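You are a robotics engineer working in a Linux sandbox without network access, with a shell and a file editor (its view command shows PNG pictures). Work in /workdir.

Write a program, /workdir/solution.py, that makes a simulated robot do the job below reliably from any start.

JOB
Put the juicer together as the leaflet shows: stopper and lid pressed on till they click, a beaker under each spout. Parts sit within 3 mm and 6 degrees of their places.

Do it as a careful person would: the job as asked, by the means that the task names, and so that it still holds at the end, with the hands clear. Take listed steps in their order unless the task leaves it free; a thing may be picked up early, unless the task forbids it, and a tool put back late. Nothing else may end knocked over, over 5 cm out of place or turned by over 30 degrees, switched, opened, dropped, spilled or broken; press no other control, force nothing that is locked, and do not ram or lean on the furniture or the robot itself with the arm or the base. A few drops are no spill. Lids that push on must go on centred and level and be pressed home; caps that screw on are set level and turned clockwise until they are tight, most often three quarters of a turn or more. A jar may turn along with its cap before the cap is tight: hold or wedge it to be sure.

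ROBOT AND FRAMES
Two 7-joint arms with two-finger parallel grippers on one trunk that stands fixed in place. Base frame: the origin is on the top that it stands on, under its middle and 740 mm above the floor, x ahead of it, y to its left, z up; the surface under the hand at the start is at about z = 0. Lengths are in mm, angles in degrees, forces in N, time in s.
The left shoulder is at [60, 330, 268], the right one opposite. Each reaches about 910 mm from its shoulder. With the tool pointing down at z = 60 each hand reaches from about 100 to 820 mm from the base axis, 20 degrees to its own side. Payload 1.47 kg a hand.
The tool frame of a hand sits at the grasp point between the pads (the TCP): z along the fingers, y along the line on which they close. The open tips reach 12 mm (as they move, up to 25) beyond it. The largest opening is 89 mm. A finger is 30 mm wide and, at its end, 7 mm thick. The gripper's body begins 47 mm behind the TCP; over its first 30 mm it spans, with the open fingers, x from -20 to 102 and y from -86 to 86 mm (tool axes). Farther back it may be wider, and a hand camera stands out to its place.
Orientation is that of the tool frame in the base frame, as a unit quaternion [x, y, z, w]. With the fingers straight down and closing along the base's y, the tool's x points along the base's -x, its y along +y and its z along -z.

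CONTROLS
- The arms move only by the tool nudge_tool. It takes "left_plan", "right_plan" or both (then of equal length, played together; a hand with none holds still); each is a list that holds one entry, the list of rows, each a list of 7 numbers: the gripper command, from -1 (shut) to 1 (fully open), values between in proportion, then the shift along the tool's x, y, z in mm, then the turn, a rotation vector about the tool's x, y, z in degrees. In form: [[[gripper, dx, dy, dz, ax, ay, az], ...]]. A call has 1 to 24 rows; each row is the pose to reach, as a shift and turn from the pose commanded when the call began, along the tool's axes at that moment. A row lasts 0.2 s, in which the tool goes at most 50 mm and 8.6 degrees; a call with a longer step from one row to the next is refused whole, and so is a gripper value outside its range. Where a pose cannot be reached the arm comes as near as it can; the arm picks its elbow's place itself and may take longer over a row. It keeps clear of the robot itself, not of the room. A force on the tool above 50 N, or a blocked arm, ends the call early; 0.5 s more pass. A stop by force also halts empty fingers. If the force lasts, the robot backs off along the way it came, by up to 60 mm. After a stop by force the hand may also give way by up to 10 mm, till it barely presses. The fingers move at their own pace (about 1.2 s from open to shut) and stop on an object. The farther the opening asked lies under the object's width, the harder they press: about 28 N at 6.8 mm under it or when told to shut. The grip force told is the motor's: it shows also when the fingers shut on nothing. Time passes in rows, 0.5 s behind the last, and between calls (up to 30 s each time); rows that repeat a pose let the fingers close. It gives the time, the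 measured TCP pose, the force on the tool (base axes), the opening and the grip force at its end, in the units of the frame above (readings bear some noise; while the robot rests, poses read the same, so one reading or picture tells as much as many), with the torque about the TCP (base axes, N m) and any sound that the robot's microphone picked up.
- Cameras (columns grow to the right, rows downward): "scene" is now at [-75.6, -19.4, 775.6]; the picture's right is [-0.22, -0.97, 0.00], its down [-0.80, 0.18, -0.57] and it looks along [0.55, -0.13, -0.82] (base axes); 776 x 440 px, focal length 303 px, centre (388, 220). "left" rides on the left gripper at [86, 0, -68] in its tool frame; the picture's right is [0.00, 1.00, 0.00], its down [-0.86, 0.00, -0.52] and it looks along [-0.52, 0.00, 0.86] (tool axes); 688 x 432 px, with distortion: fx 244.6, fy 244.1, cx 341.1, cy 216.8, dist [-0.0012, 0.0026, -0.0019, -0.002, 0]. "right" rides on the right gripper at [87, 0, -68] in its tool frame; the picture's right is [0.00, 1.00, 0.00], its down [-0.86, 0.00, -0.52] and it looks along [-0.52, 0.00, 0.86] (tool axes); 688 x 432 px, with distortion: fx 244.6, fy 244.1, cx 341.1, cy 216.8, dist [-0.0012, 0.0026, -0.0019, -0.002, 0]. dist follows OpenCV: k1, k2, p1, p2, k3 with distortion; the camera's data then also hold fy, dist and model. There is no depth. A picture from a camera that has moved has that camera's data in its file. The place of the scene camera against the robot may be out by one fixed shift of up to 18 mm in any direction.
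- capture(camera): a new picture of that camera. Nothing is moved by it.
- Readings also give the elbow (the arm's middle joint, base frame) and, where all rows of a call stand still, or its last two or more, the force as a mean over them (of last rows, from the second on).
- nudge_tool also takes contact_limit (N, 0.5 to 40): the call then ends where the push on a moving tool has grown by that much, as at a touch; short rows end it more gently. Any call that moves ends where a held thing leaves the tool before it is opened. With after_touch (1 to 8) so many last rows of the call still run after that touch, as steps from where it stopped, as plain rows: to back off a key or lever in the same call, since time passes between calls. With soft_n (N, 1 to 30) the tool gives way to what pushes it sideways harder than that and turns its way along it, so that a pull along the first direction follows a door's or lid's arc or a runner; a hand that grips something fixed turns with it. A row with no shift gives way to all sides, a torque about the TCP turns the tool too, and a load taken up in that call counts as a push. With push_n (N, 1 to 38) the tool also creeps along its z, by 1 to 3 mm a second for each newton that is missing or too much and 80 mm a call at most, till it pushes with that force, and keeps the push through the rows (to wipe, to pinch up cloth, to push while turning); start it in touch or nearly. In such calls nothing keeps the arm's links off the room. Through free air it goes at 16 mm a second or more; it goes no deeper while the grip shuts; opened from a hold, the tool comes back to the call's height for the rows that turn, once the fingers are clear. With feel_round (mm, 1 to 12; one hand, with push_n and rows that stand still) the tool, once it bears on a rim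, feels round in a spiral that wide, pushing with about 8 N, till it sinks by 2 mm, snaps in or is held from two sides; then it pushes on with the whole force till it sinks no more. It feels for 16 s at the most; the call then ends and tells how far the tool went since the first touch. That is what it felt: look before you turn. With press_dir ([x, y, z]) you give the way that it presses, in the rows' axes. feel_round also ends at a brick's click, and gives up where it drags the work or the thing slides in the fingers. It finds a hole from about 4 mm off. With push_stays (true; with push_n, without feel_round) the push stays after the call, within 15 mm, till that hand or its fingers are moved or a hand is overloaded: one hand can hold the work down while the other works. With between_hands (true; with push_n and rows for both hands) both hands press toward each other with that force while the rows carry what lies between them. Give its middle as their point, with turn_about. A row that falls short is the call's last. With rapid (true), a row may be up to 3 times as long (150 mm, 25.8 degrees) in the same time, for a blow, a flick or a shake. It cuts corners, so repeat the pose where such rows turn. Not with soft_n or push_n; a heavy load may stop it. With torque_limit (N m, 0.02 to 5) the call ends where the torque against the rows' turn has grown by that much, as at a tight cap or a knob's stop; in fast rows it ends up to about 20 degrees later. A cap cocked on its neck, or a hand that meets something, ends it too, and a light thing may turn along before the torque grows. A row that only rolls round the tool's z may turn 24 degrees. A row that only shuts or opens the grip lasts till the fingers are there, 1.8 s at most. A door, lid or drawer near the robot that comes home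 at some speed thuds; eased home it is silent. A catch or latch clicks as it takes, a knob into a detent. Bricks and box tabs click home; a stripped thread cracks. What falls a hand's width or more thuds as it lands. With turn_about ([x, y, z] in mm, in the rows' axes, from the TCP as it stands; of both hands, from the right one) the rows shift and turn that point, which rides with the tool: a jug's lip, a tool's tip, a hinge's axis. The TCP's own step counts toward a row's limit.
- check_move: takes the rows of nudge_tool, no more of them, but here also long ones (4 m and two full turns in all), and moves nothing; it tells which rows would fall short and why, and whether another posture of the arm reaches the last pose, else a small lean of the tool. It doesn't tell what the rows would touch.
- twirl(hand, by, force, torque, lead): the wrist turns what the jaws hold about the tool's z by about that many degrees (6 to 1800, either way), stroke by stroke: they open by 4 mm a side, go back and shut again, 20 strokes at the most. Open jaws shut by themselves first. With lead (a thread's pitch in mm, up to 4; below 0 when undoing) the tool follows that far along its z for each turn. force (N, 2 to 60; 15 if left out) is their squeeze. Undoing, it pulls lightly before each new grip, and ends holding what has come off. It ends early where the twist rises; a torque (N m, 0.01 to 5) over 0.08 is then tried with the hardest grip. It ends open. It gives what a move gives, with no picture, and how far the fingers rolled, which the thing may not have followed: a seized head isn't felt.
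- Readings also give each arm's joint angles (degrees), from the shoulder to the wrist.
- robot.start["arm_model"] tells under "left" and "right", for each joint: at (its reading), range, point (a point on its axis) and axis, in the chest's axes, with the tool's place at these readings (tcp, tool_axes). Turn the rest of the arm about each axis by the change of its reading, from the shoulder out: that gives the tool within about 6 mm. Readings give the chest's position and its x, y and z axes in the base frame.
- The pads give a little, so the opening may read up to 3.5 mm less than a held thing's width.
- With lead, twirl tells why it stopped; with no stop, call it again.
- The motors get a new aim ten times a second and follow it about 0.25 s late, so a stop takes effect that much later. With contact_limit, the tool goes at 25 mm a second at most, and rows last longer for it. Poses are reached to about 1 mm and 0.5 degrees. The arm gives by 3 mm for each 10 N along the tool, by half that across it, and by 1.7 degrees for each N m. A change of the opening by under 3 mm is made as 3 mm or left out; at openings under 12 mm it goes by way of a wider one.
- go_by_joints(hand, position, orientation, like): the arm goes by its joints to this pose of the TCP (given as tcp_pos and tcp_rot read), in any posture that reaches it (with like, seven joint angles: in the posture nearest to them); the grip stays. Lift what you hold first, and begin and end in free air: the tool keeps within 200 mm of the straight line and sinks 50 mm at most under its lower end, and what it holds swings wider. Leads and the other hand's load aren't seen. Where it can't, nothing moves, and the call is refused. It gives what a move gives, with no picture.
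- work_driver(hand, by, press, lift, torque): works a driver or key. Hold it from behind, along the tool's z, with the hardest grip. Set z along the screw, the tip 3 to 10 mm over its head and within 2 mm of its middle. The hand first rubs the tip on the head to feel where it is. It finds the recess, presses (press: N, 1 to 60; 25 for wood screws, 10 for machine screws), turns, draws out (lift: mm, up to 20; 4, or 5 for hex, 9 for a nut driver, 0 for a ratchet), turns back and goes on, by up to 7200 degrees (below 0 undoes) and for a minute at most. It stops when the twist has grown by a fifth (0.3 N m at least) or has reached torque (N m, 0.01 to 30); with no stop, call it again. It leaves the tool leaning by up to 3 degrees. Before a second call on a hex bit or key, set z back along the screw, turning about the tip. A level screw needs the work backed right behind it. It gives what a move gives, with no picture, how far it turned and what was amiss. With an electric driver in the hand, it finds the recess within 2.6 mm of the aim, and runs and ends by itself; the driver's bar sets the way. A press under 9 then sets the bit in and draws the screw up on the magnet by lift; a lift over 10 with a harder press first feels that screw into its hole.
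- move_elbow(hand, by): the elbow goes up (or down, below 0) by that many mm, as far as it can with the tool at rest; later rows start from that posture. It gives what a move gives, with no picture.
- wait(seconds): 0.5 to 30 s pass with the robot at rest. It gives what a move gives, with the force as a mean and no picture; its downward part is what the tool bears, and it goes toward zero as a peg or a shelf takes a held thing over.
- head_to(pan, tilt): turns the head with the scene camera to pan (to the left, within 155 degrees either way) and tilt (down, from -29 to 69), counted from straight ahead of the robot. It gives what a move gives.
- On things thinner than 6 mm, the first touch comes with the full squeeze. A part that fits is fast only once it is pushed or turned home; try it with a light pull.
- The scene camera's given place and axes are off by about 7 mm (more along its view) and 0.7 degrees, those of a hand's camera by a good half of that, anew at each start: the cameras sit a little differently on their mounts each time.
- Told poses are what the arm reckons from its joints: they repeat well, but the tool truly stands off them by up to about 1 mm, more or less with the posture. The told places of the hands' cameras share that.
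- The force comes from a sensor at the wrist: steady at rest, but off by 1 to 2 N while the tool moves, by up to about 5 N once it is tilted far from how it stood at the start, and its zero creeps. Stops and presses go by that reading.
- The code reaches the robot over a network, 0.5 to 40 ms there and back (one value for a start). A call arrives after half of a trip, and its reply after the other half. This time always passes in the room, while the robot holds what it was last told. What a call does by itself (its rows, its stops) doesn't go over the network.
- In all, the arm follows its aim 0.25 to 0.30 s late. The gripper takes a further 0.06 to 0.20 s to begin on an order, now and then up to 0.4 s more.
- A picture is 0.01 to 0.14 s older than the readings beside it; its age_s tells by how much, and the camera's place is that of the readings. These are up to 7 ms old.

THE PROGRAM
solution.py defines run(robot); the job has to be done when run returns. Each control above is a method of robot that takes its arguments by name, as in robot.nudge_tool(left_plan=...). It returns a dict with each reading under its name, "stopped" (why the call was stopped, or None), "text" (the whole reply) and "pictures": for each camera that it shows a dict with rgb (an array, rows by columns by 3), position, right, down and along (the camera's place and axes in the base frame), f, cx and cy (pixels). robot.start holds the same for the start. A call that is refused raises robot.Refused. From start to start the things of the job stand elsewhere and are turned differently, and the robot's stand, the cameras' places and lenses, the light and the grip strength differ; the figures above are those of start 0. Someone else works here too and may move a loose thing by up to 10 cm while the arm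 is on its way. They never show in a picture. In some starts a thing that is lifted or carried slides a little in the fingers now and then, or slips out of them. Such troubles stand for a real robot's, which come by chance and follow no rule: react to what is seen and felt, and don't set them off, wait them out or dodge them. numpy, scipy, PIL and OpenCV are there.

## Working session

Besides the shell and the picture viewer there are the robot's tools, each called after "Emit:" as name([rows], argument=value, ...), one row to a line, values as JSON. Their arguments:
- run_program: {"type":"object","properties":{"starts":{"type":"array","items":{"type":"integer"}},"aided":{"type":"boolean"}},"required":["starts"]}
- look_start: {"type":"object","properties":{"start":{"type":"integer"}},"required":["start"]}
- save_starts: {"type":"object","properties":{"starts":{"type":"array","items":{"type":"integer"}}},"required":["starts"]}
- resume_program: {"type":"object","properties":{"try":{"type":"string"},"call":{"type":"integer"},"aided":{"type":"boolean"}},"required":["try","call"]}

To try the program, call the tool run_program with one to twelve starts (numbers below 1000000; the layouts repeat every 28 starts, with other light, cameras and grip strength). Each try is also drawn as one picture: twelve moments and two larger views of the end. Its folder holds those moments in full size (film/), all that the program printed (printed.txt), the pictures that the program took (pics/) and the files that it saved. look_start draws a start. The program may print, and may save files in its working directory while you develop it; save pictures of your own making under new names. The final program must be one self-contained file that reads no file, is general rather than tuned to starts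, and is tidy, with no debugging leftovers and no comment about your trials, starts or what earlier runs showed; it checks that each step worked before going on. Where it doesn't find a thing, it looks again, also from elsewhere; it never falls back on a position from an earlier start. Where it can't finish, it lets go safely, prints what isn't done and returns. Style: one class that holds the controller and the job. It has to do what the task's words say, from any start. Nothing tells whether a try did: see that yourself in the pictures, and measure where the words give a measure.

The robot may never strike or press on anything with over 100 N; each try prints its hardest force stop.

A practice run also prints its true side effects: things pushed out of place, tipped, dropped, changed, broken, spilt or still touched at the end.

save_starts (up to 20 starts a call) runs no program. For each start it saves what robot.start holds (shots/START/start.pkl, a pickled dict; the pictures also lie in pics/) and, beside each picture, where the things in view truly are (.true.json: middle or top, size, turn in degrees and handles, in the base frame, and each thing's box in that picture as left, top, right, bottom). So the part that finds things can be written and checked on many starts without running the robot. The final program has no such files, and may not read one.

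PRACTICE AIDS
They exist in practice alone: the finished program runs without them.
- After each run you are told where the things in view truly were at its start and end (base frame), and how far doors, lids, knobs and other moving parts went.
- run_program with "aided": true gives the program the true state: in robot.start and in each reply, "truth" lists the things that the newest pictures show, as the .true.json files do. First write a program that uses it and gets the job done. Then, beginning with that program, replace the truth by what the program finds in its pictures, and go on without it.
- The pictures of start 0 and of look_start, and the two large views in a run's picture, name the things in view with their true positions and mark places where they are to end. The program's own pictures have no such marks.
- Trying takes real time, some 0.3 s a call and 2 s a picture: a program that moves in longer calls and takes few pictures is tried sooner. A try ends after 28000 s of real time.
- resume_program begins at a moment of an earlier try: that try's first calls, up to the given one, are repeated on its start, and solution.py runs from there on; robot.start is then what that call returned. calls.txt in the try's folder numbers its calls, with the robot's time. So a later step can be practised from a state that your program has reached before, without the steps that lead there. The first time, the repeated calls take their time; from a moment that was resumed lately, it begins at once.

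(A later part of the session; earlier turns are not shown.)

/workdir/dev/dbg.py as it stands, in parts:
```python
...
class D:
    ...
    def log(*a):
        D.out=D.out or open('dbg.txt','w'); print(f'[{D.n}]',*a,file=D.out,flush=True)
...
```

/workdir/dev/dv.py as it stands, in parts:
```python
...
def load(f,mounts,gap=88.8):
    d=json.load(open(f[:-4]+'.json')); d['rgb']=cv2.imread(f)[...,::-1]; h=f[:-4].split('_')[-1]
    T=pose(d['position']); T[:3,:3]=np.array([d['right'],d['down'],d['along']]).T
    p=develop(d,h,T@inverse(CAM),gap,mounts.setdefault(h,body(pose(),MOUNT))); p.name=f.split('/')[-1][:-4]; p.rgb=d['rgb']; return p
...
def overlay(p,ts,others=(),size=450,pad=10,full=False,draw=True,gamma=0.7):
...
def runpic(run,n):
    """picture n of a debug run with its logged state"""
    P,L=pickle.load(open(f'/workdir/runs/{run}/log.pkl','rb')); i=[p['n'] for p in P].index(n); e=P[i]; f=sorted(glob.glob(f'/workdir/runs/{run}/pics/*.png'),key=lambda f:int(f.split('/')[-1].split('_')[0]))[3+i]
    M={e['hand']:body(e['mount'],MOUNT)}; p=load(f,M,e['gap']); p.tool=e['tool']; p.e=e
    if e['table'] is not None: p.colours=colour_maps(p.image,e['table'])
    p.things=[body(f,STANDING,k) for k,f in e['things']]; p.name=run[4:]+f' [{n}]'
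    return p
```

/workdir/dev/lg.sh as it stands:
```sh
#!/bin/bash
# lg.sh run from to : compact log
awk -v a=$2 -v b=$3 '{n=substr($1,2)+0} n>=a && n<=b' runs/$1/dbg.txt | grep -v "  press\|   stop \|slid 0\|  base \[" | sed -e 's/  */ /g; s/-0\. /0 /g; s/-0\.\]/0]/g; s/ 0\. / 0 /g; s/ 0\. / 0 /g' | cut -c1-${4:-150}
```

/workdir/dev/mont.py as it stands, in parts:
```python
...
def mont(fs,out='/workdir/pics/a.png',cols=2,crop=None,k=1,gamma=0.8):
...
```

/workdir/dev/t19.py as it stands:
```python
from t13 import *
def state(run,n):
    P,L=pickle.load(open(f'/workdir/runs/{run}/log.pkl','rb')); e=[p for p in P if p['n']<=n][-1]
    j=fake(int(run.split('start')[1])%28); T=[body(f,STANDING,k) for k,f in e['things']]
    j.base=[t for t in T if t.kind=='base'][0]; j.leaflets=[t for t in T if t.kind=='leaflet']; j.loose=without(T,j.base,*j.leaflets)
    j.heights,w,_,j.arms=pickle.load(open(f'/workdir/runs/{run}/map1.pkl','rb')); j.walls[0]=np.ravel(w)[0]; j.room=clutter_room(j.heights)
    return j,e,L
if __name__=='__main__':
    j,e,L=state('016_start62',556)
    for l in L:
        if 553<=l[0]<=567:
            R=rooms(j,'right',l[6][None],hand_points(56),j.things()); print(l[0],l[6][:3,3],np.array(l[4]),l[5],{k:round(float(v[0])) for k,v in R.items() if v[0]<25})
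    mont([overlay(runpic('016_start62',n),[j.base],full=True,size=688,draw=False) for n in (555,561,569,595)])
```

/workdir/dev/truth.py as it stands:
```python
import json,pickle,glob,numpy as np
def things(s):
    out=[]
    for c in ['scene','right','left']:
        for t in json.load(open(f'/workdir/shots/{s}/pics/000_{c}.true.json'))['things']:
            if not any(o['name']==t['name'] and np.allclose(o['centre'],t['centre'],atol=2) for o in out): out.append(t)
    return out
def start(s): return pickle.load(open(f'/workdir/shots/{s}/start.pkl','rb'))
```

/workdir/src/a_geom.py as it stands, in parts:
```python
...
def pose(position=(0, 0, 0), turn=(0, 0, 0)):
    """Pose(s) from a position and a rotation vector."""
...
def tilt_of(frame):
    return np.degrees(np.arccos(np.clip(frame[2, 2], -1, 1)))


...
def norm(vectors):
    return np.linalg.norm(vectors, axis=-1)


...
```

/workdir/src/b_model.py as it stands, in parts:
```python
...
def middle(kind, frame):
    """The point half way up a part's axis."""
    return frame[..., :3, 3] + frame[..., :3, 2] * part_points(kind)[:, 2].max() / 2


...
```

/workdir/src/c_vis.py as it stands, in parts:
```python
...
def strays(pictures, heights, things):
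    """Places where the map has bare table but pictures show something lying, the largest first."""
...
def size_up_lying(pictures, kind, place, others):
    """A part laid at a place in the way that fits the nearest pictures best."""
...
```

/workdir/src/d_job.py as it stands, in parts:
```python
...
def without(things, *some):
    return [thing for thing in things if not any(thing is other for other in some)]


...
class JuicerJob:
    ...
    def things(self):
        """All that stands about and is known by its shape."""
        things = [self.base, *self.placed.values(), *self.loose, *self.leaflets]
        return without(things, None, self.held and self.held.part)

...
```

```bash
cd /workdir; dev/lg.sh 020_start152 25 110 170 | grep -v "^ \|feeling\|track base\|track bowl" | head -60; echo ...;  dev/lg.sh 020_start152 285 400 190 | grep -v "^ \|feeling\|track base\|track bowl\|track lid" | head -70
```

```text
[29] recognise holder 0.83@[ 482.8 -190. 8. ]t0
[29] survey wall [745, 995] {'right': array([-0.4, -0.9, 2.6, -0.3, 0.3, 0.1]), 'left': array([-1.2, -4.6, -3.2, 0.4, 0.1, -0.5])}
[29] base 0.83@[357.7 0.3 99. ]t0 -89.8 next []
[29] strainer 0.79@[457.6 183.3 42.5]t0 0.0 next []
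[29] stopper 0.77@[ 328.8 -459.6 13. ]t0 -0.0 next [0.12, 0.14, 0.26]
[29] beaker 0.77@[ 365. -384.5 50. ]t0 -0.0 next [0.37, 0.33, 0.13, 0.31]
[29] beaker 0.71@[302.1 307.9 50. ]t0 -0.0 next [0.37, 0.33, 0.13, 0.31]
[29] auger 0.68@[100. 169.2 49. ]t0 -0.0 next [0.25, 0.19]
[29] lid 0.66@[ 539.3 -334.9 57.5]t0 -69.7 next [0.19, 0.13]
[29] pusher 0.64@[206.3 384. 39. ]t0 0.0 next [0.23, 0.11, 0.15]
[29] bowl 0.64@[ 293.1 -181. 31. ]t0 -175.2 next [0.11, 0.2, 0.06]
[29] cage 0.63@[301.3 151.1 35.5]t0 174.9 next [0.19, 0.06, 0.07]
[29] leaflet [546.5 333.5] 2.0
[29] leaflet [546. 795.] 0.0
[29] shift 3 []
[29] built in strainer 0 0
[29] built in beaker 1 1
[29] built in beaker 0 0
[29] built in auger 1 1
[29] built in lid 2 2
[29] built in pusher 16 16
[29] built in cage 0 0
[29] plan bowl taking [2. 0.] setting [0. 0.]
[29] -> left 0.0 lean 0 True
[40] held bowl gap 5.3 first 0.88 [ 0.2 0.8 0.2 0 0 -0.1]
[44] held bowl gap 5.3 steady 0.56 [-0.1 -0.1 -0.1 -0.5 0 -0.1]
[44] held bowl gap 5.3 SLID 0.81 [ 0.1 0 -0.3 -1.2 0 -0.1]
[44] carry bowl 0.4 turn 0 [0 0 38.] [0 0 38.]
[48] held bowl gap 5.3 steady 0.78 [ 0.9 -0.6 0.1 -0.4 -0.1 -0.2]
[53] set bowl short [ 0.4 0 -0.2] [0.1, 0.0, -1.4]
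[58] sits bowl 1 [ 0.7 0.2 -0.4] tilt 0.6 turn -0.2
[58] == done bowl clock 113.5 real 250 cpu 36
[58] plan stopper taking [ 4.3 219.1] setting [3. 3.]
[58] -> right 7.3 lean 0 True
[64] track stopper r [64] fit 0.89 w 140 [-0.2 0.1 0 0 0 0 ]
[67] track stopper r [67] fit 0.08 w 205 [-5.7 -1.8 0 0 0 0 ]
[69] recognise stopper 0.15@[ 320.1 -467. 13. ]t0 0.51@[ 381. -532.1 13. ]t0
[77] recognise stopper 0.03@[ 334. -451.2 13. ]t0 0.57@[ 389. -534.6 13. ]t0 0.22@[ 150. -676.1 13. ]t0 0.61@[ 392.2 -539.3 10.9]t90 0.92@[ 574.8 -254. 10.9]t90
[77] plan stopper taking [210.8 211.6] setting [3. 3.]
[77] -> right 215.0 lean -45 True
[77] TROUBLE no hand can bring the stopper to its place
[85] recognise stopper 0.02@[ 572.2 -254.7 13. ]t0 0.08@[446.6 -34.2 10.9]t90 0.60@[ 392.2 -540.5 10.9]t90 0.41@[ 330.7 -406.8 10.9]t90
[85] plan stopper taking [ 17.2 307. ] setting [3. 3.]
[85] -> right 28.9 lean 75 True
[89] track stopper r [89] fit 0.77 w 150 [0 0.1 0.3 2.1 0 0 ]
[92] track stopper r [92] fit 0.79 w 186 [ 0 -0.2 -0.6 0.4 0 0 ]
[97] held stopper gap 21.1 first 0.45 [ 0.4 0 -0.4 0 0 0 ]
[101] held stopper gap 21.1 steady 0.93 [-0.1 0 -0.1 0 0 0 ]
[101] carry stopper 5.4 turn 180 [ 0 0 31.] [ 0 0 31.]
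[105] held stopper gap 20.8 steady 0.78 [ 0.2 -0.2 0 0 0 0 ]
[110] set stopper short [ 0.9 -0.3 0.5] [0.2, -0.2, 2.3]
...
[296] recognise pusher 0.01@[157.2 436.6 39. ]t0 0.06@[310. 290.6 39. ]t0 0.04@[275.1 378.1 39. ]t0 0.12@[236. 410.2 39. ]t0 0.07@[243.6 380.5 39. ]t0 0.59@[253. 382.9 22.3]t84 0.12@[335.1 2
[296] plan pusher taking [218.3 216.4] setting [0.8 0.8]
[296] -> left 217.4 lean -15 True
[296] TROUBLE no hand can bring the pusher to its place
[306] recognise pusher 0.06@[253.1 379.5 39. ]t0 0.56@[300.1 307.1 39. ]t0 0.04@[285.7 364.3 39. ]t0 0.11@[247.9 408.6 39. ]t0 0.05@[274.6 405.7 39. ]t0 0.60@[252.5 382.9 22.3]t84 0.12@[467.
[306] plan pusher taking [218. 216.2] setting [0.8 0.8]
[306] -> left 217.1 lean -15 True
[306] TROUBLE no hand can bring the pusher to its place
[316] recognise pusher 0.08@[254.4 373.5 39. ]t0 0.64@[299.6 307.9 39. ]t0 0.13@[247.8 407.7 39. ]t0 0.04@[286.9 364.1 39. ]t0 0.02@[276.3 408.2 39. ]t0 0.59@[252.7 383. 22.3]t84 0.07@[-25.9
[316] plan pusher taking [66.7 67.3] setting [0.8 0.8]
[316] -> right 67.6 lean 0 True
[323] track pusher r [323] fit 0.29 w 96 [ 1.6 -0.2 0 0 0 0 ]
[323] recognise pusher 0.32@[301.9 307.8 39. ]t0 0.83@[296.3 307.3 39. ]t0 0.28@[298.6 362. 39. ]t0 0.12@[146.1 92.5 39. ]t0
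[323] plan pusher taking [64.7 69.8] setting [0.8 0.8]
[323] -> right 65.5 lean 0 True
[325] track pusher r [325] fit 0.31 w 102 [ 4.5 0.3 0 0 0 0 ]
[328] track pusher r [328] fit 0.09 w 78 [ 0.9 1.3 0 0 0 0 ]
[330] recognise pusher 0.43@[294.6 313.9 39. ]t0 0.33@[287.7 302.5 39. ]t0 0.26@[311.5 354.1 39. ]t0
[342] recognise pusher 0.45@[301.3 307.1 39. ]t0 0.15@[306.7 298.8 39. ]t0 0.10@[263. 391.4 39. ]t0 0.13@[297.5 390. 39. ]t0 0.08@[238.4 391.9 39. ]t0 0.69@[252.9 382.7 22.3]t84 0.15@[262.2 
[342] plan pusher taking [217.9 217.7] setting [0.8 0.8]
[342] -> left 218.6 lean 15 True
[342] TROUBLE no hand can bring the pusher to its place
[350] recognise pusher 0.08@[254.6 373.8 39. ]t0 0.63@[299.7 306.5 39. ]t0 0.03@[286.2 364.5 39. ]t0 0.11@[247.4 407.4 39. ]t0 0.06@[255.1 371.7 39. ]t0 0.59@[252.8 383. 22.3]t84 0.07@[-23.2
[350] plan pusher taking [66.6 67.3] setting [0.8 0.8]
[350] -> right 67.4 lean 0 True
[358] track pusher r [358] fit 0.53 w 53 [-0.7 2.5 0 0 0 0 ]
[361] track pusher r [361] fit 0.00 w 0 [ 1.3 -2.5 0 0 0 0 ]
[366] TROUBLE the fingers did not close on the pusher
[384] recognise pusher 0.20@[297.9 314.4 39. ]t0 0.22@[298.9 317.9 39. ]t0 0.15@[527.3 202.3 39. ]t0 0.14@[302.9 367.9 39. ]t0 0.11@[238.4 353.1 39. ]t0 0.65@[252.7 383.5 22.3]t84 0.15@[285.
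[384] plan pusher taking [221.9 216.3] setting [0.8 0.8]
[384] -> left 217.2 lean -15 True
[384] TROUBLE no hand can bring the pusher to its place
[392] recognise pusher 0.02@[251.7 384.1 39. ]t0 0.35@[298.7 311.5 39. ]t0 0.11@[247.6 407.8 39. ]t0 0.03@[284.5 365.5 39. ]t0 0.05@[257. 369.2 39. ]t0 0.61@[252.7 383.1 22.3]t84 0.13@[466. 
[392] plan pusher taking [222. 217.5] setting [0.8 0.8]
[392] -> left 218.4 lean 15 True
[392] TROUBLE no hand can bring the pusher to its place
```

```bash
cd /workdir; dev/lg.sh 020_start149 313 322 600 | grep recognise; dev/lg.sh 020_start152 280 296 200; cd dev; python3 - <<'E'
import pickle
for r,a,b in (('020_start149',312,350),('020_start152',60,90),('020_start152',280,310),('020_start140',245,262)):
    P,L=pickle.load(open(f'/workdir/runs/{r}/log.pkl','rb')); print(r,[(p['n'],p['hand'][0]) for p in P if a<=p['n']<=b])
E
cat mont.py; cat t13.py
```

```text
[321] recognise beaker 0.07@[277.4 198.9 50. ]t0 0.05@[515.6 240.5 50. ]t0 0.00@[516.6 206.8 50. ]t0 0.05@[522.9 291.6 50. ]t0 0.05@[511.9 147.3 50. ]t0 0.31@[207.6 274.9 27.1]t88 0.30@[448.3 446.6 27.1]t88 0.24@[268.2 477.1 27.1]t88
[280] held pusher gap 31.4 steady -0.38 [ 0 0 0 0 0 0]
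[280] held pusher gap 31.4 SLID 0.26 [ -8.6 0.8 -16.3 1.3 7. 2.2]
[280] held pusher gap 31.4 SLID 0.35 [ 0.2 0.7 6.1 -0.8 -68.1 -3.1]
[280] carry pusher 266.9 turn 285 [ 0 0 44.] [ 0 0 44.]
[280] carry pusher 258.0 turn 285 [ 0 0 44.] [ 0 0 44.]
[281] held pusher gap 31.4 steady 0.18 [ 0 0 0 0 0 0]
[281] held pusher gap 31.4 SLID 0.64 [-2.6 -0.7 1.3 -4.2 5.5 -0.6]
[281] carry pusher 17.5 turn 285 [ 0 0 44.] [ 0 0 44.]
[296] recognise pusher 0.01@[157.2 436.6 39. ]t0 0.06@[310. 290.6 39. ]t0 0.04@[275.1 378.1 39. ]t0 0.12@[236. 410.2 39. ]t0 0.07@[243.6 380.5 39. ]t0 0.59@[253. 382.9 22.3]t84 0.12@[335.1 259.4 22.3]
[296] plan pusher taking [218.3 216.4] setting [0.8 0.8]
[296] -> left 217.4 lean -15 True
[296] TROUBLE no hand can bring the pusher to its place
020_start149 [(316, 'r'), (318, 'r'), (321, 'r'), (323, 'r'), (325, 'r'), (327, 'r'), (329, 'r'), (331, 'r'), (333, 'r'), (338, 'l'), (340, 'l'), (342, 'l'), (344, 'l'), (346, 'l'), (348, 'l')]
020_start152 [(64, 'r'), (67, 'r'), (73, 'r'), (75, 'r'), (77, 'r'), (79, 'r'), (83, 'r'), (85, 'r'), (89, 'r')]
020_start152 [(280, 'l'), (281, 'l'), (285, 'l'), (289, 'l'), (292, 'l'), (296, 'l'), (300, 'l'), (303, 'l'), (306, 'l'), (310, 'l')]
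020_start140 [(247, 'r'), (251, 'r'), (253, 'r'), (255, 'r'), (257, 'r'), (259, 'r'), (261, 'r')]
import cv2,glob,sys,numpy as np
def mont(fs,out='/workdir/pics/a.png',cols=2,crop=None,k=1,gamma=0.8):
    ims=[]
    for f in fs:
        im=cv2.imread(f) if isinstance(f,str) else f
        if crop: im=im[crop[1]:crop[3],crop[0]:crop[2]]
        im=((im/255.)**gamma*255).astype(np.uint8)
        if k!=1: im=cv2.resize(im,None,fx=k,fy=k,interpolation=cv2.INTER_CUBIC if k>1 else cv2.INTER_AREA)
        if isinstance(f,str): cv2.putText(im,f.split('/')[-1][:-4],(4,14),0,0.5,(0,255,255),1)
        ims.append(im)
    H=max(i.shape[0] for i in ims);W=max(i.shape[1] for i in ims)
    ims=[np.pad(i,((0,H-i.shape[0]),(0,W-i.shape[1]),(0,0))) for i in ims]
    while len(ims)%cols: ims.append(ims[0]*0)
    cv2.imwrite(out,np.vstack([np.hstack(ims[i:i+cols]) for i in range(0,len(ims),cols)]))
from t8 import *
def rooms(j,hand,tools,shell,things):
    """per tool pose: dict of rooms"""
    arm=j.arms[hand]; q,m=solve(arm,tools); st=strain(arm,q,m); P=carry(tools,shell); S=link_spheres(arm,q)[:,5:]; Rr=LINK_RADII[5:]
    R={'reach':np.where(st<UNFIT,50,-50)}
    for tag,p,r in (('h',P,0),('a',S,Rr)):
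        R[tag+'.clut']=(j.clutter_distance(p)-r).min(1)+8
        for t in things: R[tag+'.'+t.kind+str(int(t.pose[1,3]))]=(distance(p,t.kind,t.pose,150)-r).min(1)-(1 if tag=='h' else 6)
        o=j.arms[OTHER[hand]]
        for n,v in (('tab',p[...,2]-2),('wall',j.wall_distance(p)-4),('sh',norm(p-arm.points[1])-106),('post',distance(p,'post',pose(),200)-6),('col',distance(p,'column',arm.foot,200)-18),('ocol',distance(p,'column',o.foot,200)-50),('oarm',np.min([norm(p-c)-x-50 for c,x in zip(o.waiting,LINK_RADII)],0))):
            R[tag+'.'+n]=(v-r).min(1)
    return R
def why(j,tools,shell,things,label=lambda i:i,top=2):
    for hand in HANDS:
        R=rooms(j,hand,tools,shell,things); M=np.array(list(R.values())); w=M.min(0)
        for i in np.argsort(-w)[:top]: print('    ',hand,label(i),{k:round(float(v[i])) for k,v in R.items() if v[i]<15})
def upto(L,n):
    j=fake(L)
    for st in STEPS[:n]:
        part=j.begin(st); part.pose=seat(j.goal); j.loose=without(j.loose,part); j.placed[st]=part
    return j,j.begin(STEPS[n])
def why_grasp(j,part,frame,opening):
    o=grasps(part); g=GRIPS[part.kind]; print('  ',part.kind,frame[:3,3])
    why(j,frame@o.tools,hand_points(opening,tip_reach(g.width)),without(j.things(),part),lambda i:(o.leans[i],int(yaw_of(frame@o.pinches[i]))))
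def why_push(j,part):
    t=seat(j.goal)[:3,3]; T=pushes('beaker',seat(j.goal),HEADINGS,45)[2]; print('   push to',t)
    why(j,T,hand_points(28),without(j.things(),part),lambda i:(HEADINGS[i//12],PUSH_LEANS[i%12]),3)
if __name__=='__main__':
    j,p=upto(25,8); why_grasp(j,p,p.pose,74); print([(t['name'],t['centre']) for t in TR.things(25) if t['centre'][1]>380])
    j,p=upto(8,8); why_push(j,p); why_grasp(j,p,seat(j.goal),68)
    j,p=upto(0,7); why_push(j,p); why_grasp(j,p,seat(j.goal),68)
    for L in (22,25):
        j,p=upto(L,1); why_grasp(j,p,p.pose,40); j.placed={}; why_grasp(j,p,p.pose,40)
```

```bash
cd /workdir/dev; OMP_NUM_THREADS=1 python3 - <<'E'
from dv import *
mont([runpic(r,n).rgb[...,::-1] for r,n in (('020_start149',316),('020_start149',321),('020_start152',67),('020_start152',75),('020_start152',296),('020_start140',253))])
E
```

```text
(no output)
```

View /workdir/pics/a.png

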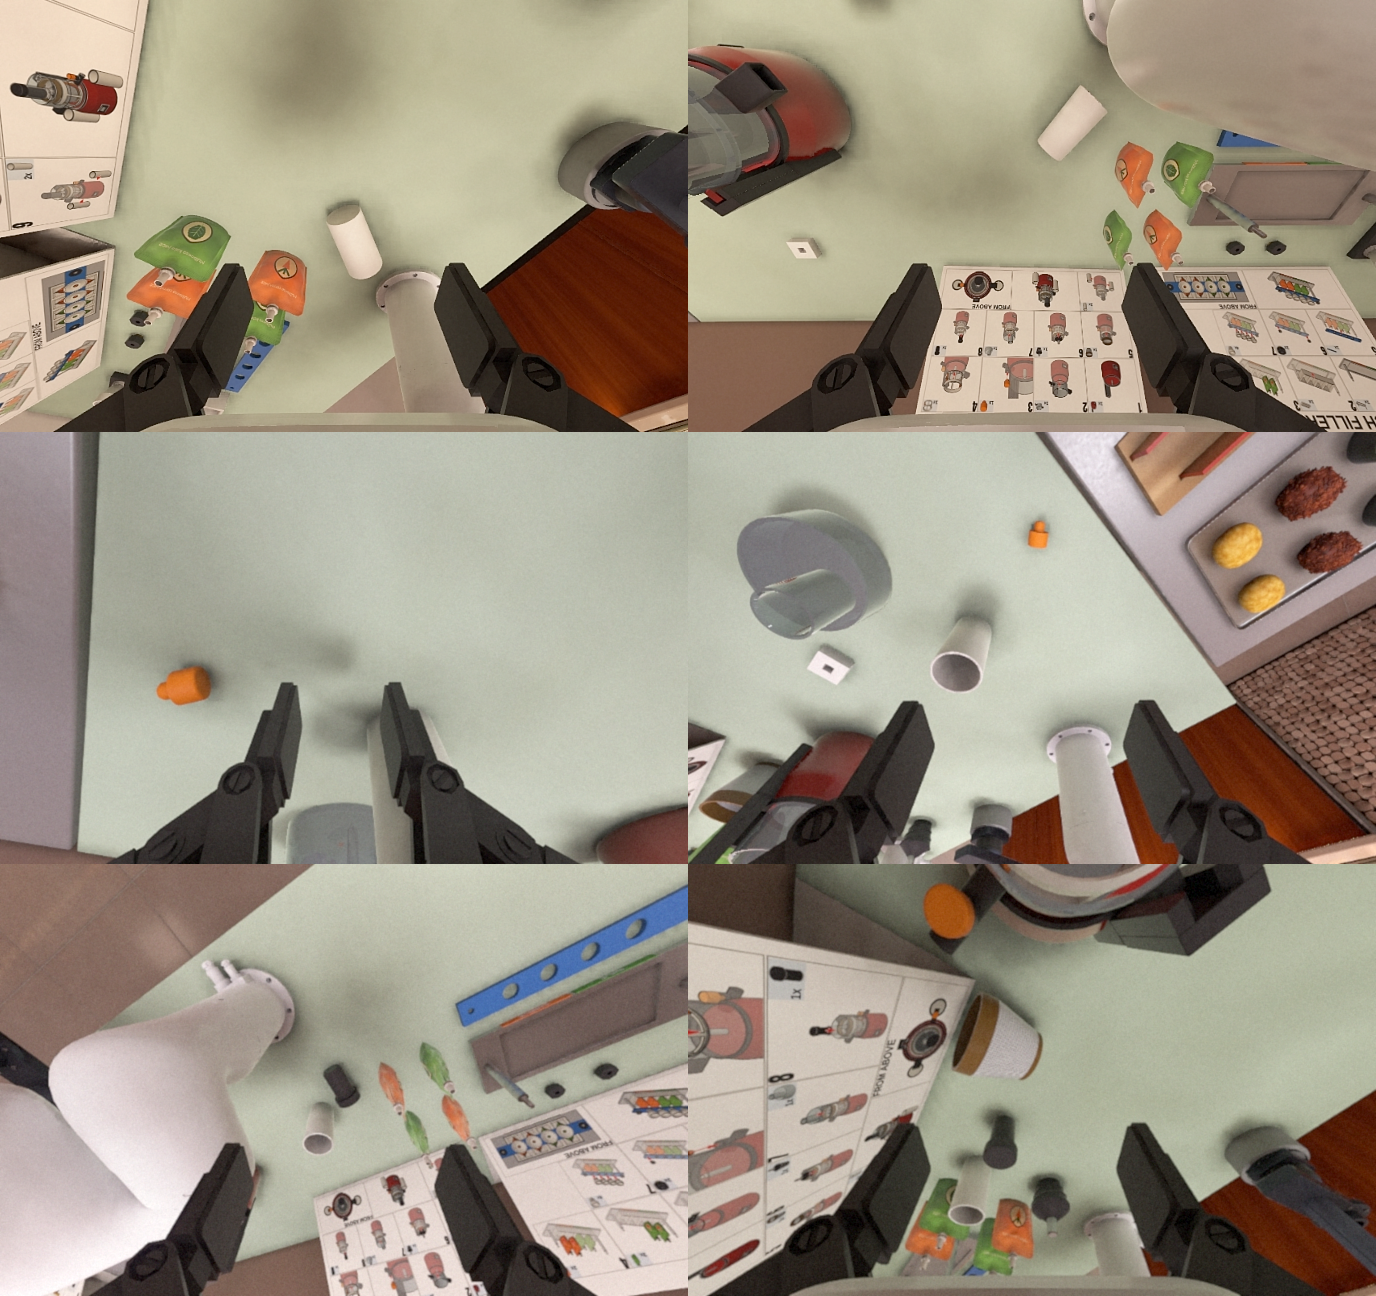

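```bash
cd /workdir/dev; cat > t40.py <<'E'
from t19 import *
np.set_printoptions(precision=1,suppress=True,linewidth=200,legacy='1.25')
def show(t): return f'{t.fit:.2f}@{middle(t.kind,t.pose)}t{tilt_of(t.pose):.0f}y{np.degrees(np.arctan2(t.pose[1,2],t.pose[0,2])):.0f}'
def case(run,ns,kind,at):
    j,e,L=state(run,ns[0]); ps=[runpic(run,n) for n in ns]
    part=min((t for t in j.things() if t.kind==kind),key=lambda t:norm(t.pose[:2,3]-at)); others=without(j.things(),part)
    return j,ps,part,others
if __name__=='__main__':
    ims=[]
    for run,ns,kind,at in (('020_start149',(316,318,321),'beaker',(224,262)),('020_start152',(73,75,77),'stopper',(392,-540)),('020_start152',(289,292,296),'pusher',(253,383)),('020_start140',(251,253,255),'strainer',(493,34))):
        j,ps,part,others=case(run,ns,kind,at); t0=time.time()
        S=strays(ps,j.heights,others+j.fixtures); print(kind,at,S[:5])
        for p in ps:
            t=size_up_lying([p],kind,at,others); print('  single',show(t)); ims.append(overlay(p,[t],size=300,pad=25))
        t=size_up_lying(ps,kind,at,others); print('  all',show(t),time.time()-t0)
    mont(ims,cols=3)
E
OMP_NUM_THREADS=1 python3 t40.py
```

```text
beaker (224, 262) [array([194.8, 294.2]), array([460.2, 462. ]), array([261.9, 493.8]), array([315., 405.]), array([60.,  5.])]
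  single 0.73@[224.1 262.3  27.1]t88y141
  single 0.93@[223.8 261.5  27.1]t88y140
  single 0.84@[223.4 261.4  27.1]t88y141
  all 0.83@[223.8 261.7  27.1]t88y141 3.6647701263427734
stopper (392, -540) [array([ 391.2, -538.8]), array([ 560., -260.])]
  single 0.67@[ 392.6 -539.6   10.9]t90y127
  single 0.63@[ 392.1 -539.3   10.9]t90y130
  single 0.57@[ 392.2 -539.7   10.9]t90y127
  all 0.61@[ 392.2 -539.4   10.9]t90y129 3.6050074100494385
pusher (253, 383) [array([255.8, 384.2]), array([342.2, 255.2]), array([-10.9, 298.2]), array([484.5, 455.5]), array([485., 552.])]
  single 0.56@[253.1 381.9  22.3]t84y-2
  single 0.61@[252.9 383.1  22.3]t84y-2
  single 0.63@[253.3 383.5  22.3]t84y0
  all 0.59@[252.9 382.9  22.3]t84y-3 4.899451017379761
strainer (493, 34) [array([498.5,  30.7]), array([ 608.3, -252. ]), array([ 725.7, -122.9]), array([415. , 333.3]), array([ 607.5, -110. ])]
  single 0.81@[494.   33.7  40.6]t76y2
  single 0.54@[493.1  33.6  40.6]t76y2
  single 0.49@[493.7  34.1  40.6]t76y-1
  all 0.56@[493.8  33.8  40.6]t76y1 6.591853618621826
```

View /workdir/pics/a.png

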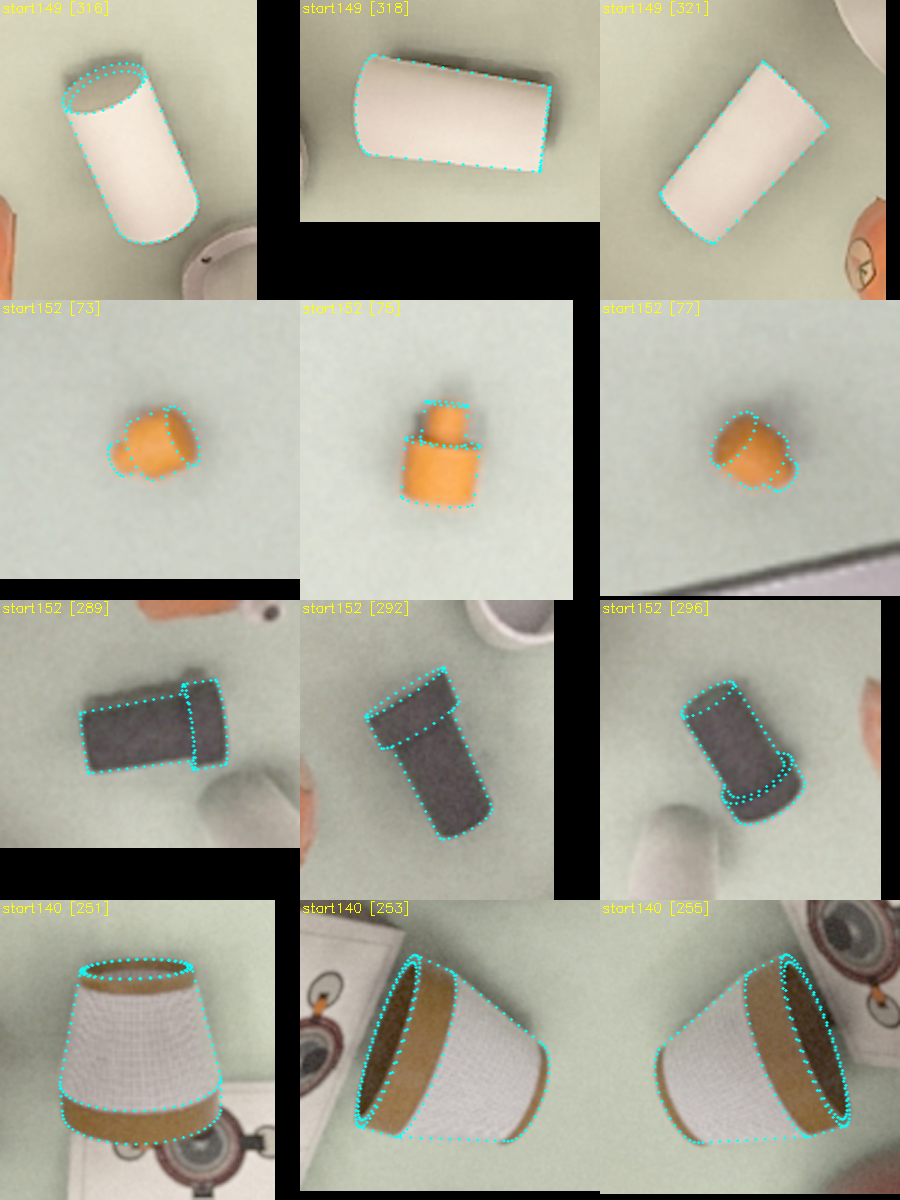

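```bash
cd /workdir; dev/lg.sh 020_start147 25 33 150 | grep "shift\|wall"; dev/lg.sh 020_start147 205 400 170 | grep -v "^ \|feeling\|track base\|track bowl\|steady 0.[789]" | head -64; echo; dev/lg.sh 020_start158 95 230 150 | grep "cage\|sits\|set " 
```

```text
[30] survey wall [745, 895] {'right': array([ 0.7, 6.6, -3.6, 0.2, 0.1, -0.1]), 'left': array([ 4.5, -1.3, 5.5, 0 , 0.1, 0 ])}
[30] shift 111 [(220, array([ 1.7, 24.9])), (225, array([ 3. , 43.9])), (226, array([-6.9, 24. ])), (295, array([-12.2, 42.3])), (237, array([-14.7, 2
[205] set lid short [ 0.7 0 19.6] [1.6, 0.7, -1.5]
[208] carry lid 0.5 turn 0 [0 0 48.] [0 0 48.]
[213] set lid short [ 0.6 -0.3 19.6] [1.3, 0.3, -1.6]
[216] carry lid 0.5 turn 0 [0 0 48.] [0 0 48.]
[222] set lid short [ 1.4 -0.1 18.5] [1.6, 0.5, -1.7]
[226] carry lid 0.5 turn 0 [0 0 48.] [0 0 48.]
[232] set lid short [ 1. 0 20.3] [0.2, -0.8, -2.0]
[236] carry lid 0.5 turn 0 [0 0 48.] [0 0 48.]
[242] set lid short [ 1.2 0.3 16.7] [1.5, -0.4, -1.3]
[246] carry lid 0.4 turn 0 [0 0 48.] [0 0 48.]
[252] set lid short [ 0.5 0.4 15.5] [0.4, -0.7, -2.1]
[255] TROUBLE the lid does not go into its place
[256] held lid gap 48.9 steady 0.53 [-0.5 -0.1 -0.3 0.1 -0.3 0.2]
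[256] held lid gap 48.9 SLID 0.77 [ 2. -0.3 -0.8 0.1 4.5 0 ]
[256] carry lid 0.0 turn 0 [ 0 0 48.] [ 0 0 48.]
[265] set lid short [-0.2 0 0.7] [-0.1, -0.9, -1.8]
[276] recognise lid 0.70@[ 378.9 -360.2 57.5]t0 0.70@[ 378.9 -360.2 57.5]t0
[276] plan lid taking [0. 4.2] setting [ 4.8 10.1]
[276] -> right 5.1 lean 0 True
[279] track lid r [279] fit 0.58 w 1025 [ 0.2 0.3 0 0 0 1.3]
[282] track lid r [282] fit 0.65 w 1072 [ 0.5 0.2 0 0 0 0 ]
[287] held lid gap 48.9 first 0.84 [ 0.6 -0.4 0.2 0.2 -0.1 -1. ]
[291] carry lid 4.5 turn 0 [0 0 48.] [0 0 48.]
[300] set lid short [ 1. -0.1 0.2] [0.2, -0.8, -1.6]
[305] track lid r [305] fit 0.67 w 1044 [-0.1 -0.2 -0.2 0.2 -0.4 0.7]
[305] sits lid 1 [ 0.1 -0.3 -0.2] tilt 0.5 turn 0.7
[311] press_on 0.6
[315] STOPPED nudge_tool stopped in row 1 (right hand): the held thing left the tool; the commanded pose is now the measured one [ 199.3 -490.4 251.2]
[316] heard snap
[318] STOPPED nudge_tool stopped in row 3 (right hand): the held thing left the tool; the commanded pose is now the measured one [ 197.4 -488.4 270.8]
[318] == done lid clock 463.9 real 824 cpu 66
[318] plan pusher taking [0. 2.] setting [4.9 8.9]
[318] -> right 4.9 lean 0 True
[332] track pusher r [332] fit 0.74 w 323 [ 1. -0.8 0 0 0 0 ]
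[335] track pusher r [335] fit 0.68 w 361 [ 0.1 0 0 0 0 0 ]
[340] held pusher gap 49.7 first 0.84 [ 0.4 0.1 -0.1 -0.3 0.1 0 ]
[344] carry pusher 4.8 turn 225 [ 0 0 44.] [ 0 0 44.]
[349] track lid r [349] fit 0.63 w 858 [-0.1 -0.2 0 0 0 -1.2]
[353] set pusher short [-0.4 -0.6 0.3] [0.4, -0.2, -0.6]
[358] track pusher r [358] fit 0.84 w 265 [-0.8 -0.3 -1.2 1.2 -0.1 0 ]
[358] sits pusher 1 [ 0.4 0.6 -1.2] tilt 1.2 turn -135.0
[358] == done pusher clock 518.2 real 893 cpu 70
[358] plan beaker taking [0. 2.] setting [215.9 216.4]
[358] push starts []
[358] -> right 219.9 lean -60 True
[358] TROUBLE no hand can bring the beaker to its place
[366] recognise beaker 0.84@[ 475.8 -145.7 50. ]t0 0.84@[ 475.8 -145.7 50. ]t0
[366] plan beaker taking [0. 2.] setting [215.9 216.4]
[366] push starts []
[366] -> right 219.9 lean -60 True
[366] TROUBLE no hand can bring the beaker to its place
[372] recognise beaker 0.83@[ 475.8 -145.7 50. ]t0 0.83@[ 475.8 -145.7 50. ]t0
[372] plan beaker taking [0. 2.] setting [215.9 216.4]
[372] push starts []
[372] -> right 219.9 lean -60 True
[372] TROUBLE no hand can bring the beaker to its place
[378] recognise beaker 0.84@[ 475.8 -145.8 50. ]t0 0.84@[ 475.8 -145.8 50. ]t0
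[378] plan beaker taking [0. 2.] setting [215.9 216.4]
[378] push starts []
[378] -> right 219.9 lean -60 True
[378] TROUBLE no hand can bring the beaker to its place
[384] recognise beaker 0.84@[ 475.8 -146. 50. ]t0 0.84@[ 475.8 -146. 50. ]t0
[384] plan beaker taking [0. 2.] setting [215.9 216.4]
[384] push starts []

[99] track cage l [99] fit 0.62 w 1976 [0 -0.4 0 0 0 -1.1]
[102] track cage l [102] fit 0.75 w 2054 [ 0.1 0.1 0 0 0 -0.1]
[107] held cage gap 6.4 first 0.86 [-0.4 -1.6 0.1 -0.1 -0.2 0.7]
[111] held cage gap 6.4 steady 0.86 [ 0.3 -0.2 0 0 0 0 ]
[111] carry cage 8.1 turn 0 [ 0 0 34.] [ 0 0 34.]
[115] held cage gap 6.4 steady 0.82 [ 0.9 -0.1 -0.1 -0.2 0 -0.1]
[119] set cage short [ 0.4 -0.4 -0.2] [-0.1, 0.2, -0.4]
[124] track cage l [124] fit 0.77 w 1746 [ 0.7 -0.3 0.3 0.1 0 0.8]
[124] sits cage 1 [ 0.6 -0.4 0.3] tilt 0.1 turn 0.8
[124] == done cage clock 197.0 real 385 cpu 44
[148] set strainer short [0.2 0.1 0.3] [0.0, -0.2, -1.2]
[153] sits strainer 1 [-0.8 -0.7 -0.3] tilt 0.3 turn -89.9
[177] set auger short [-0.1 0.3 0.5] [0.2, -0.6, -2.1]
[182] sits auger 1 [-0.6 0.4 0.3] tilt 0.4 turn 0.1
[208] set lid short [0.1 0 0.5] [0.7, 0.1, -1.4]
[213] sits lid 1 [ 0.6 -0.6 0.6] tilt 0.3 turn 1.6
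```

```bash
cd /workdir; for r in 142 148 163; do echo "== $r"; dev/lg.sh 020_start$r 28 140 210 | grep "shift\|LANDED\|STOPPED\| base [0-9]\|hunted" | head -12; done; cd dev; python3 - <<'E'
import pickle,numpy as np
np.set_printoptions(precision=1,suppress=True,linewidth=200)
for r,a,b in (('020_start140',36,42),('020_start140',57,63),('020_start140',76,81),('020_start140',88,93),('020_start142',36,44)):
    P,L=pickle.load(open(f'/workdir/runs/{r}/log.pkl','rb'))
    for l in L:
        if a<=l[0]<=b: print(r[-3:],l[0],l[1][0],l[6][:3,3],'err',l[3][:3],'F',l[5])
E
```

```text
== 142
[29] base 0.78@[ 186.6 -147.7 99. ]t0 -16.0 next [0.1]
[29] shift 339 [(126, array([-14. , 20.7])), (121, array([-24.6, 36.5])), (132, array([-20.2, 14.7])), (139, array([-24.9, -1.7])), (147, array([-22.8, -10.2])), (248, array([ 14. , -20.7])), (258, array([ 24.6
[73] base 0.78@[ 190.2 -149.3 99. ]t0 -17.0 next []
[73] shift 104 [(107, array([-13.6, 21. ])), (110, array([-24. , 36.9])), (106, array([-20., 15.])), (108, array([-35.1, 26.5])), (105, array([-23.9, 7.3])), (108, array([-42.1, 12.8])), (105, array([-25. , -1.
[122] base 0.81@[ 190.6 -149.7 99. ]t0 -16.9 next []
== 148
[28] base 0.83@[242. 139.3 99. ]t0 -29.0 next []
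[28] shift 106 [(107, array([-9. , 23.3])), (107, array([-15.8, 41.1])), (107, array([-16.4, 18.9])), (107, array([-28.9, 33.2])), (107, array([-21.9, 12.1])), (107, array([-38.5, 21.3])), (107, array([-24.7, 3
[36] juicer hunted True [ 64.8 -54.4 0 0 0 -3.4]
[36] shift 8 []
== 163
[29] base 0.84@[220.6 -75.5 99. ]t0 157.6 next []
[29] shift 243 [(244, array([ 11.6, -22.1])), (250, array([ 20.4, -39. ])), (245, array([ 18.5, -16.8])), (246, array([ 32.5, -29.6])), (246, array([23.1, -9.5])), (30, array([ 40.7, -16.7])), (35, array([25., 
[78] base 0.84@[239. -71.7 99. ]t0 156.2 next []
[78] shift 6 []
140 36 l [ 522.5 -290.6  114.8] err [-0.2 -0.4  0.3] F [-0.3, -0.1, -0.2]
140 37 l [ 522.8 -290.2   34.6] err [0.1 0.  0.1] F [-0.2, -0.3, -0.3]
140 39 l [ 522.6 -289.8   34.8] err [-0.1  0.4  0.3] F [-0.2, -0.1, -0.3]
140 40 l [ 522.8 -290.6  114.7] err [ 0.1 -0.4  0.2] F [-0.4, -0.2, -0.4]
140 41 l [ 523.  -290.6  114.6] err [ 0.3 -0.4  0.1] F [-0.3, -0.3, -0.4]
140 42 l [ 471.2 -195.   375. ] err [0.3 0.4 0.4] F [-0.3, 0.0, -0.5]
140 57 r [ 538.  -290.   114.6] err [0.2 0.  0.1] F [0.5, 0.7, 1.3]
140 58 r [ 537.7 -290.2   34.9] err [-0.1 -0.2  0.4] F [0.6, 0.4, 1.2]
140 60 r [ 537.3 -290.5   33.3] err [-0.5 -0.5 -1.2] F [0.8, 1.0, 0.9]
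140 61 r [ 537.7 -290.4  114.4] err [-0.1 -0.4 -0.1] F [0.7, 1.0, 0.9]
140 62 r [ 537.5 -290.3  113.9] err [-0.3 -0.3 -0.6] F [0.9, 1.0, 0.7]
140 63 r [ 427.6 -290.9  253.7] err [ 0.1 -0.6 -0.2] F [0.7, 0.4, 1.0]
140 76 r [ 512.4 -291.2  110.4] err [-0.2 -0.7  0.1] F [-0.5, -0.3, -0.1]
140 77 r [ 513.  -291.    30.7] err [ 0.4 -0.5  0.4] F [0.0, 0.0, 0.0]
140 78 r [ 472.8 -290.6   30.7] err [ 0.2 -0.3  0.4] F [0.1, 0.1, 0.3]
140 79 r [ 512.1 -290.8   29.9] err [-0.5 -0.3 -0.4] F [-0.3, -0.5, 0.3]
140 80 r [ 512.4 -290.7  110.4] err [-0.2 -0.2  0.1] F [-0.1, -0.2, 0.3]
140 81 r [ 512.4 -290.8  110.2] err [-0.2 -0.3 -0.1] F [0.0, -0.3, 0.1]
140 88 r [487.1 -50.2 152.1] err [ 0.3 -0.6 -0.1] F [-0.1, -0.3, -0.4]
140 89 r [486.6 -50.1  72. ] err [-0.2 -0.5 -0.2] F [0.0, -0.2, 0.1]
140 90 r [497.8 -74.3  74.2] err [-4.4 11.2  2. ] F [-6.4, 13.3, 1.0]
140 91 r [491.3 -61.4  69.6] err [  4.5 -11.8  -2.6] F [-0.3, -0.4, -0.2]
140 92 r [486.9 -49.3 152.4] err [0.1 0.3 0.2] F [-0.5, 0.0, -0.4]
140 93 r [487.  -49.5 152.2] err [ 0.2  0.1 -0. ] F [-0.5, -0.1, -0.6]
142 36 l [  90.8 -120.    73.6] err [-0.3  0.4 -0.4] F [0.2, 0.1, 0.0]
142 38 l [  90.9 -120.3   73.7] err [-0.2  0.1 -0.3] F [-0.1, 0.0, 0.0]
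142 39 l [  90.6 -119.7  153.8] err [-0.5  0.7 -0.2] F [-0.2, 0.1, 0.0]
142 40 l [  90.6 -119.9  154.2] err [-0.5  0.5  0.2] F [-0.2, 0.2, -0.1]
142 41 l [ 200.7 -119.9  294.7] err [0.1 0.  0.5] F [0.1, 0.1, -0.1]
142 42 l [478.5 114.2 336.2] err [-0.4 -2.1 -0. ] F [-0.2, 0.2, -0.1]
142 43 l [498.2 476.7 378. ] err [-1.7 -0.5 -0. ] F [0.1, 0.5, 0.1]
142 44 l [248.4 738.8 420.1] err [-1.6 -1.2  0.1] F [-0.4, 0.1, 0.1]
```

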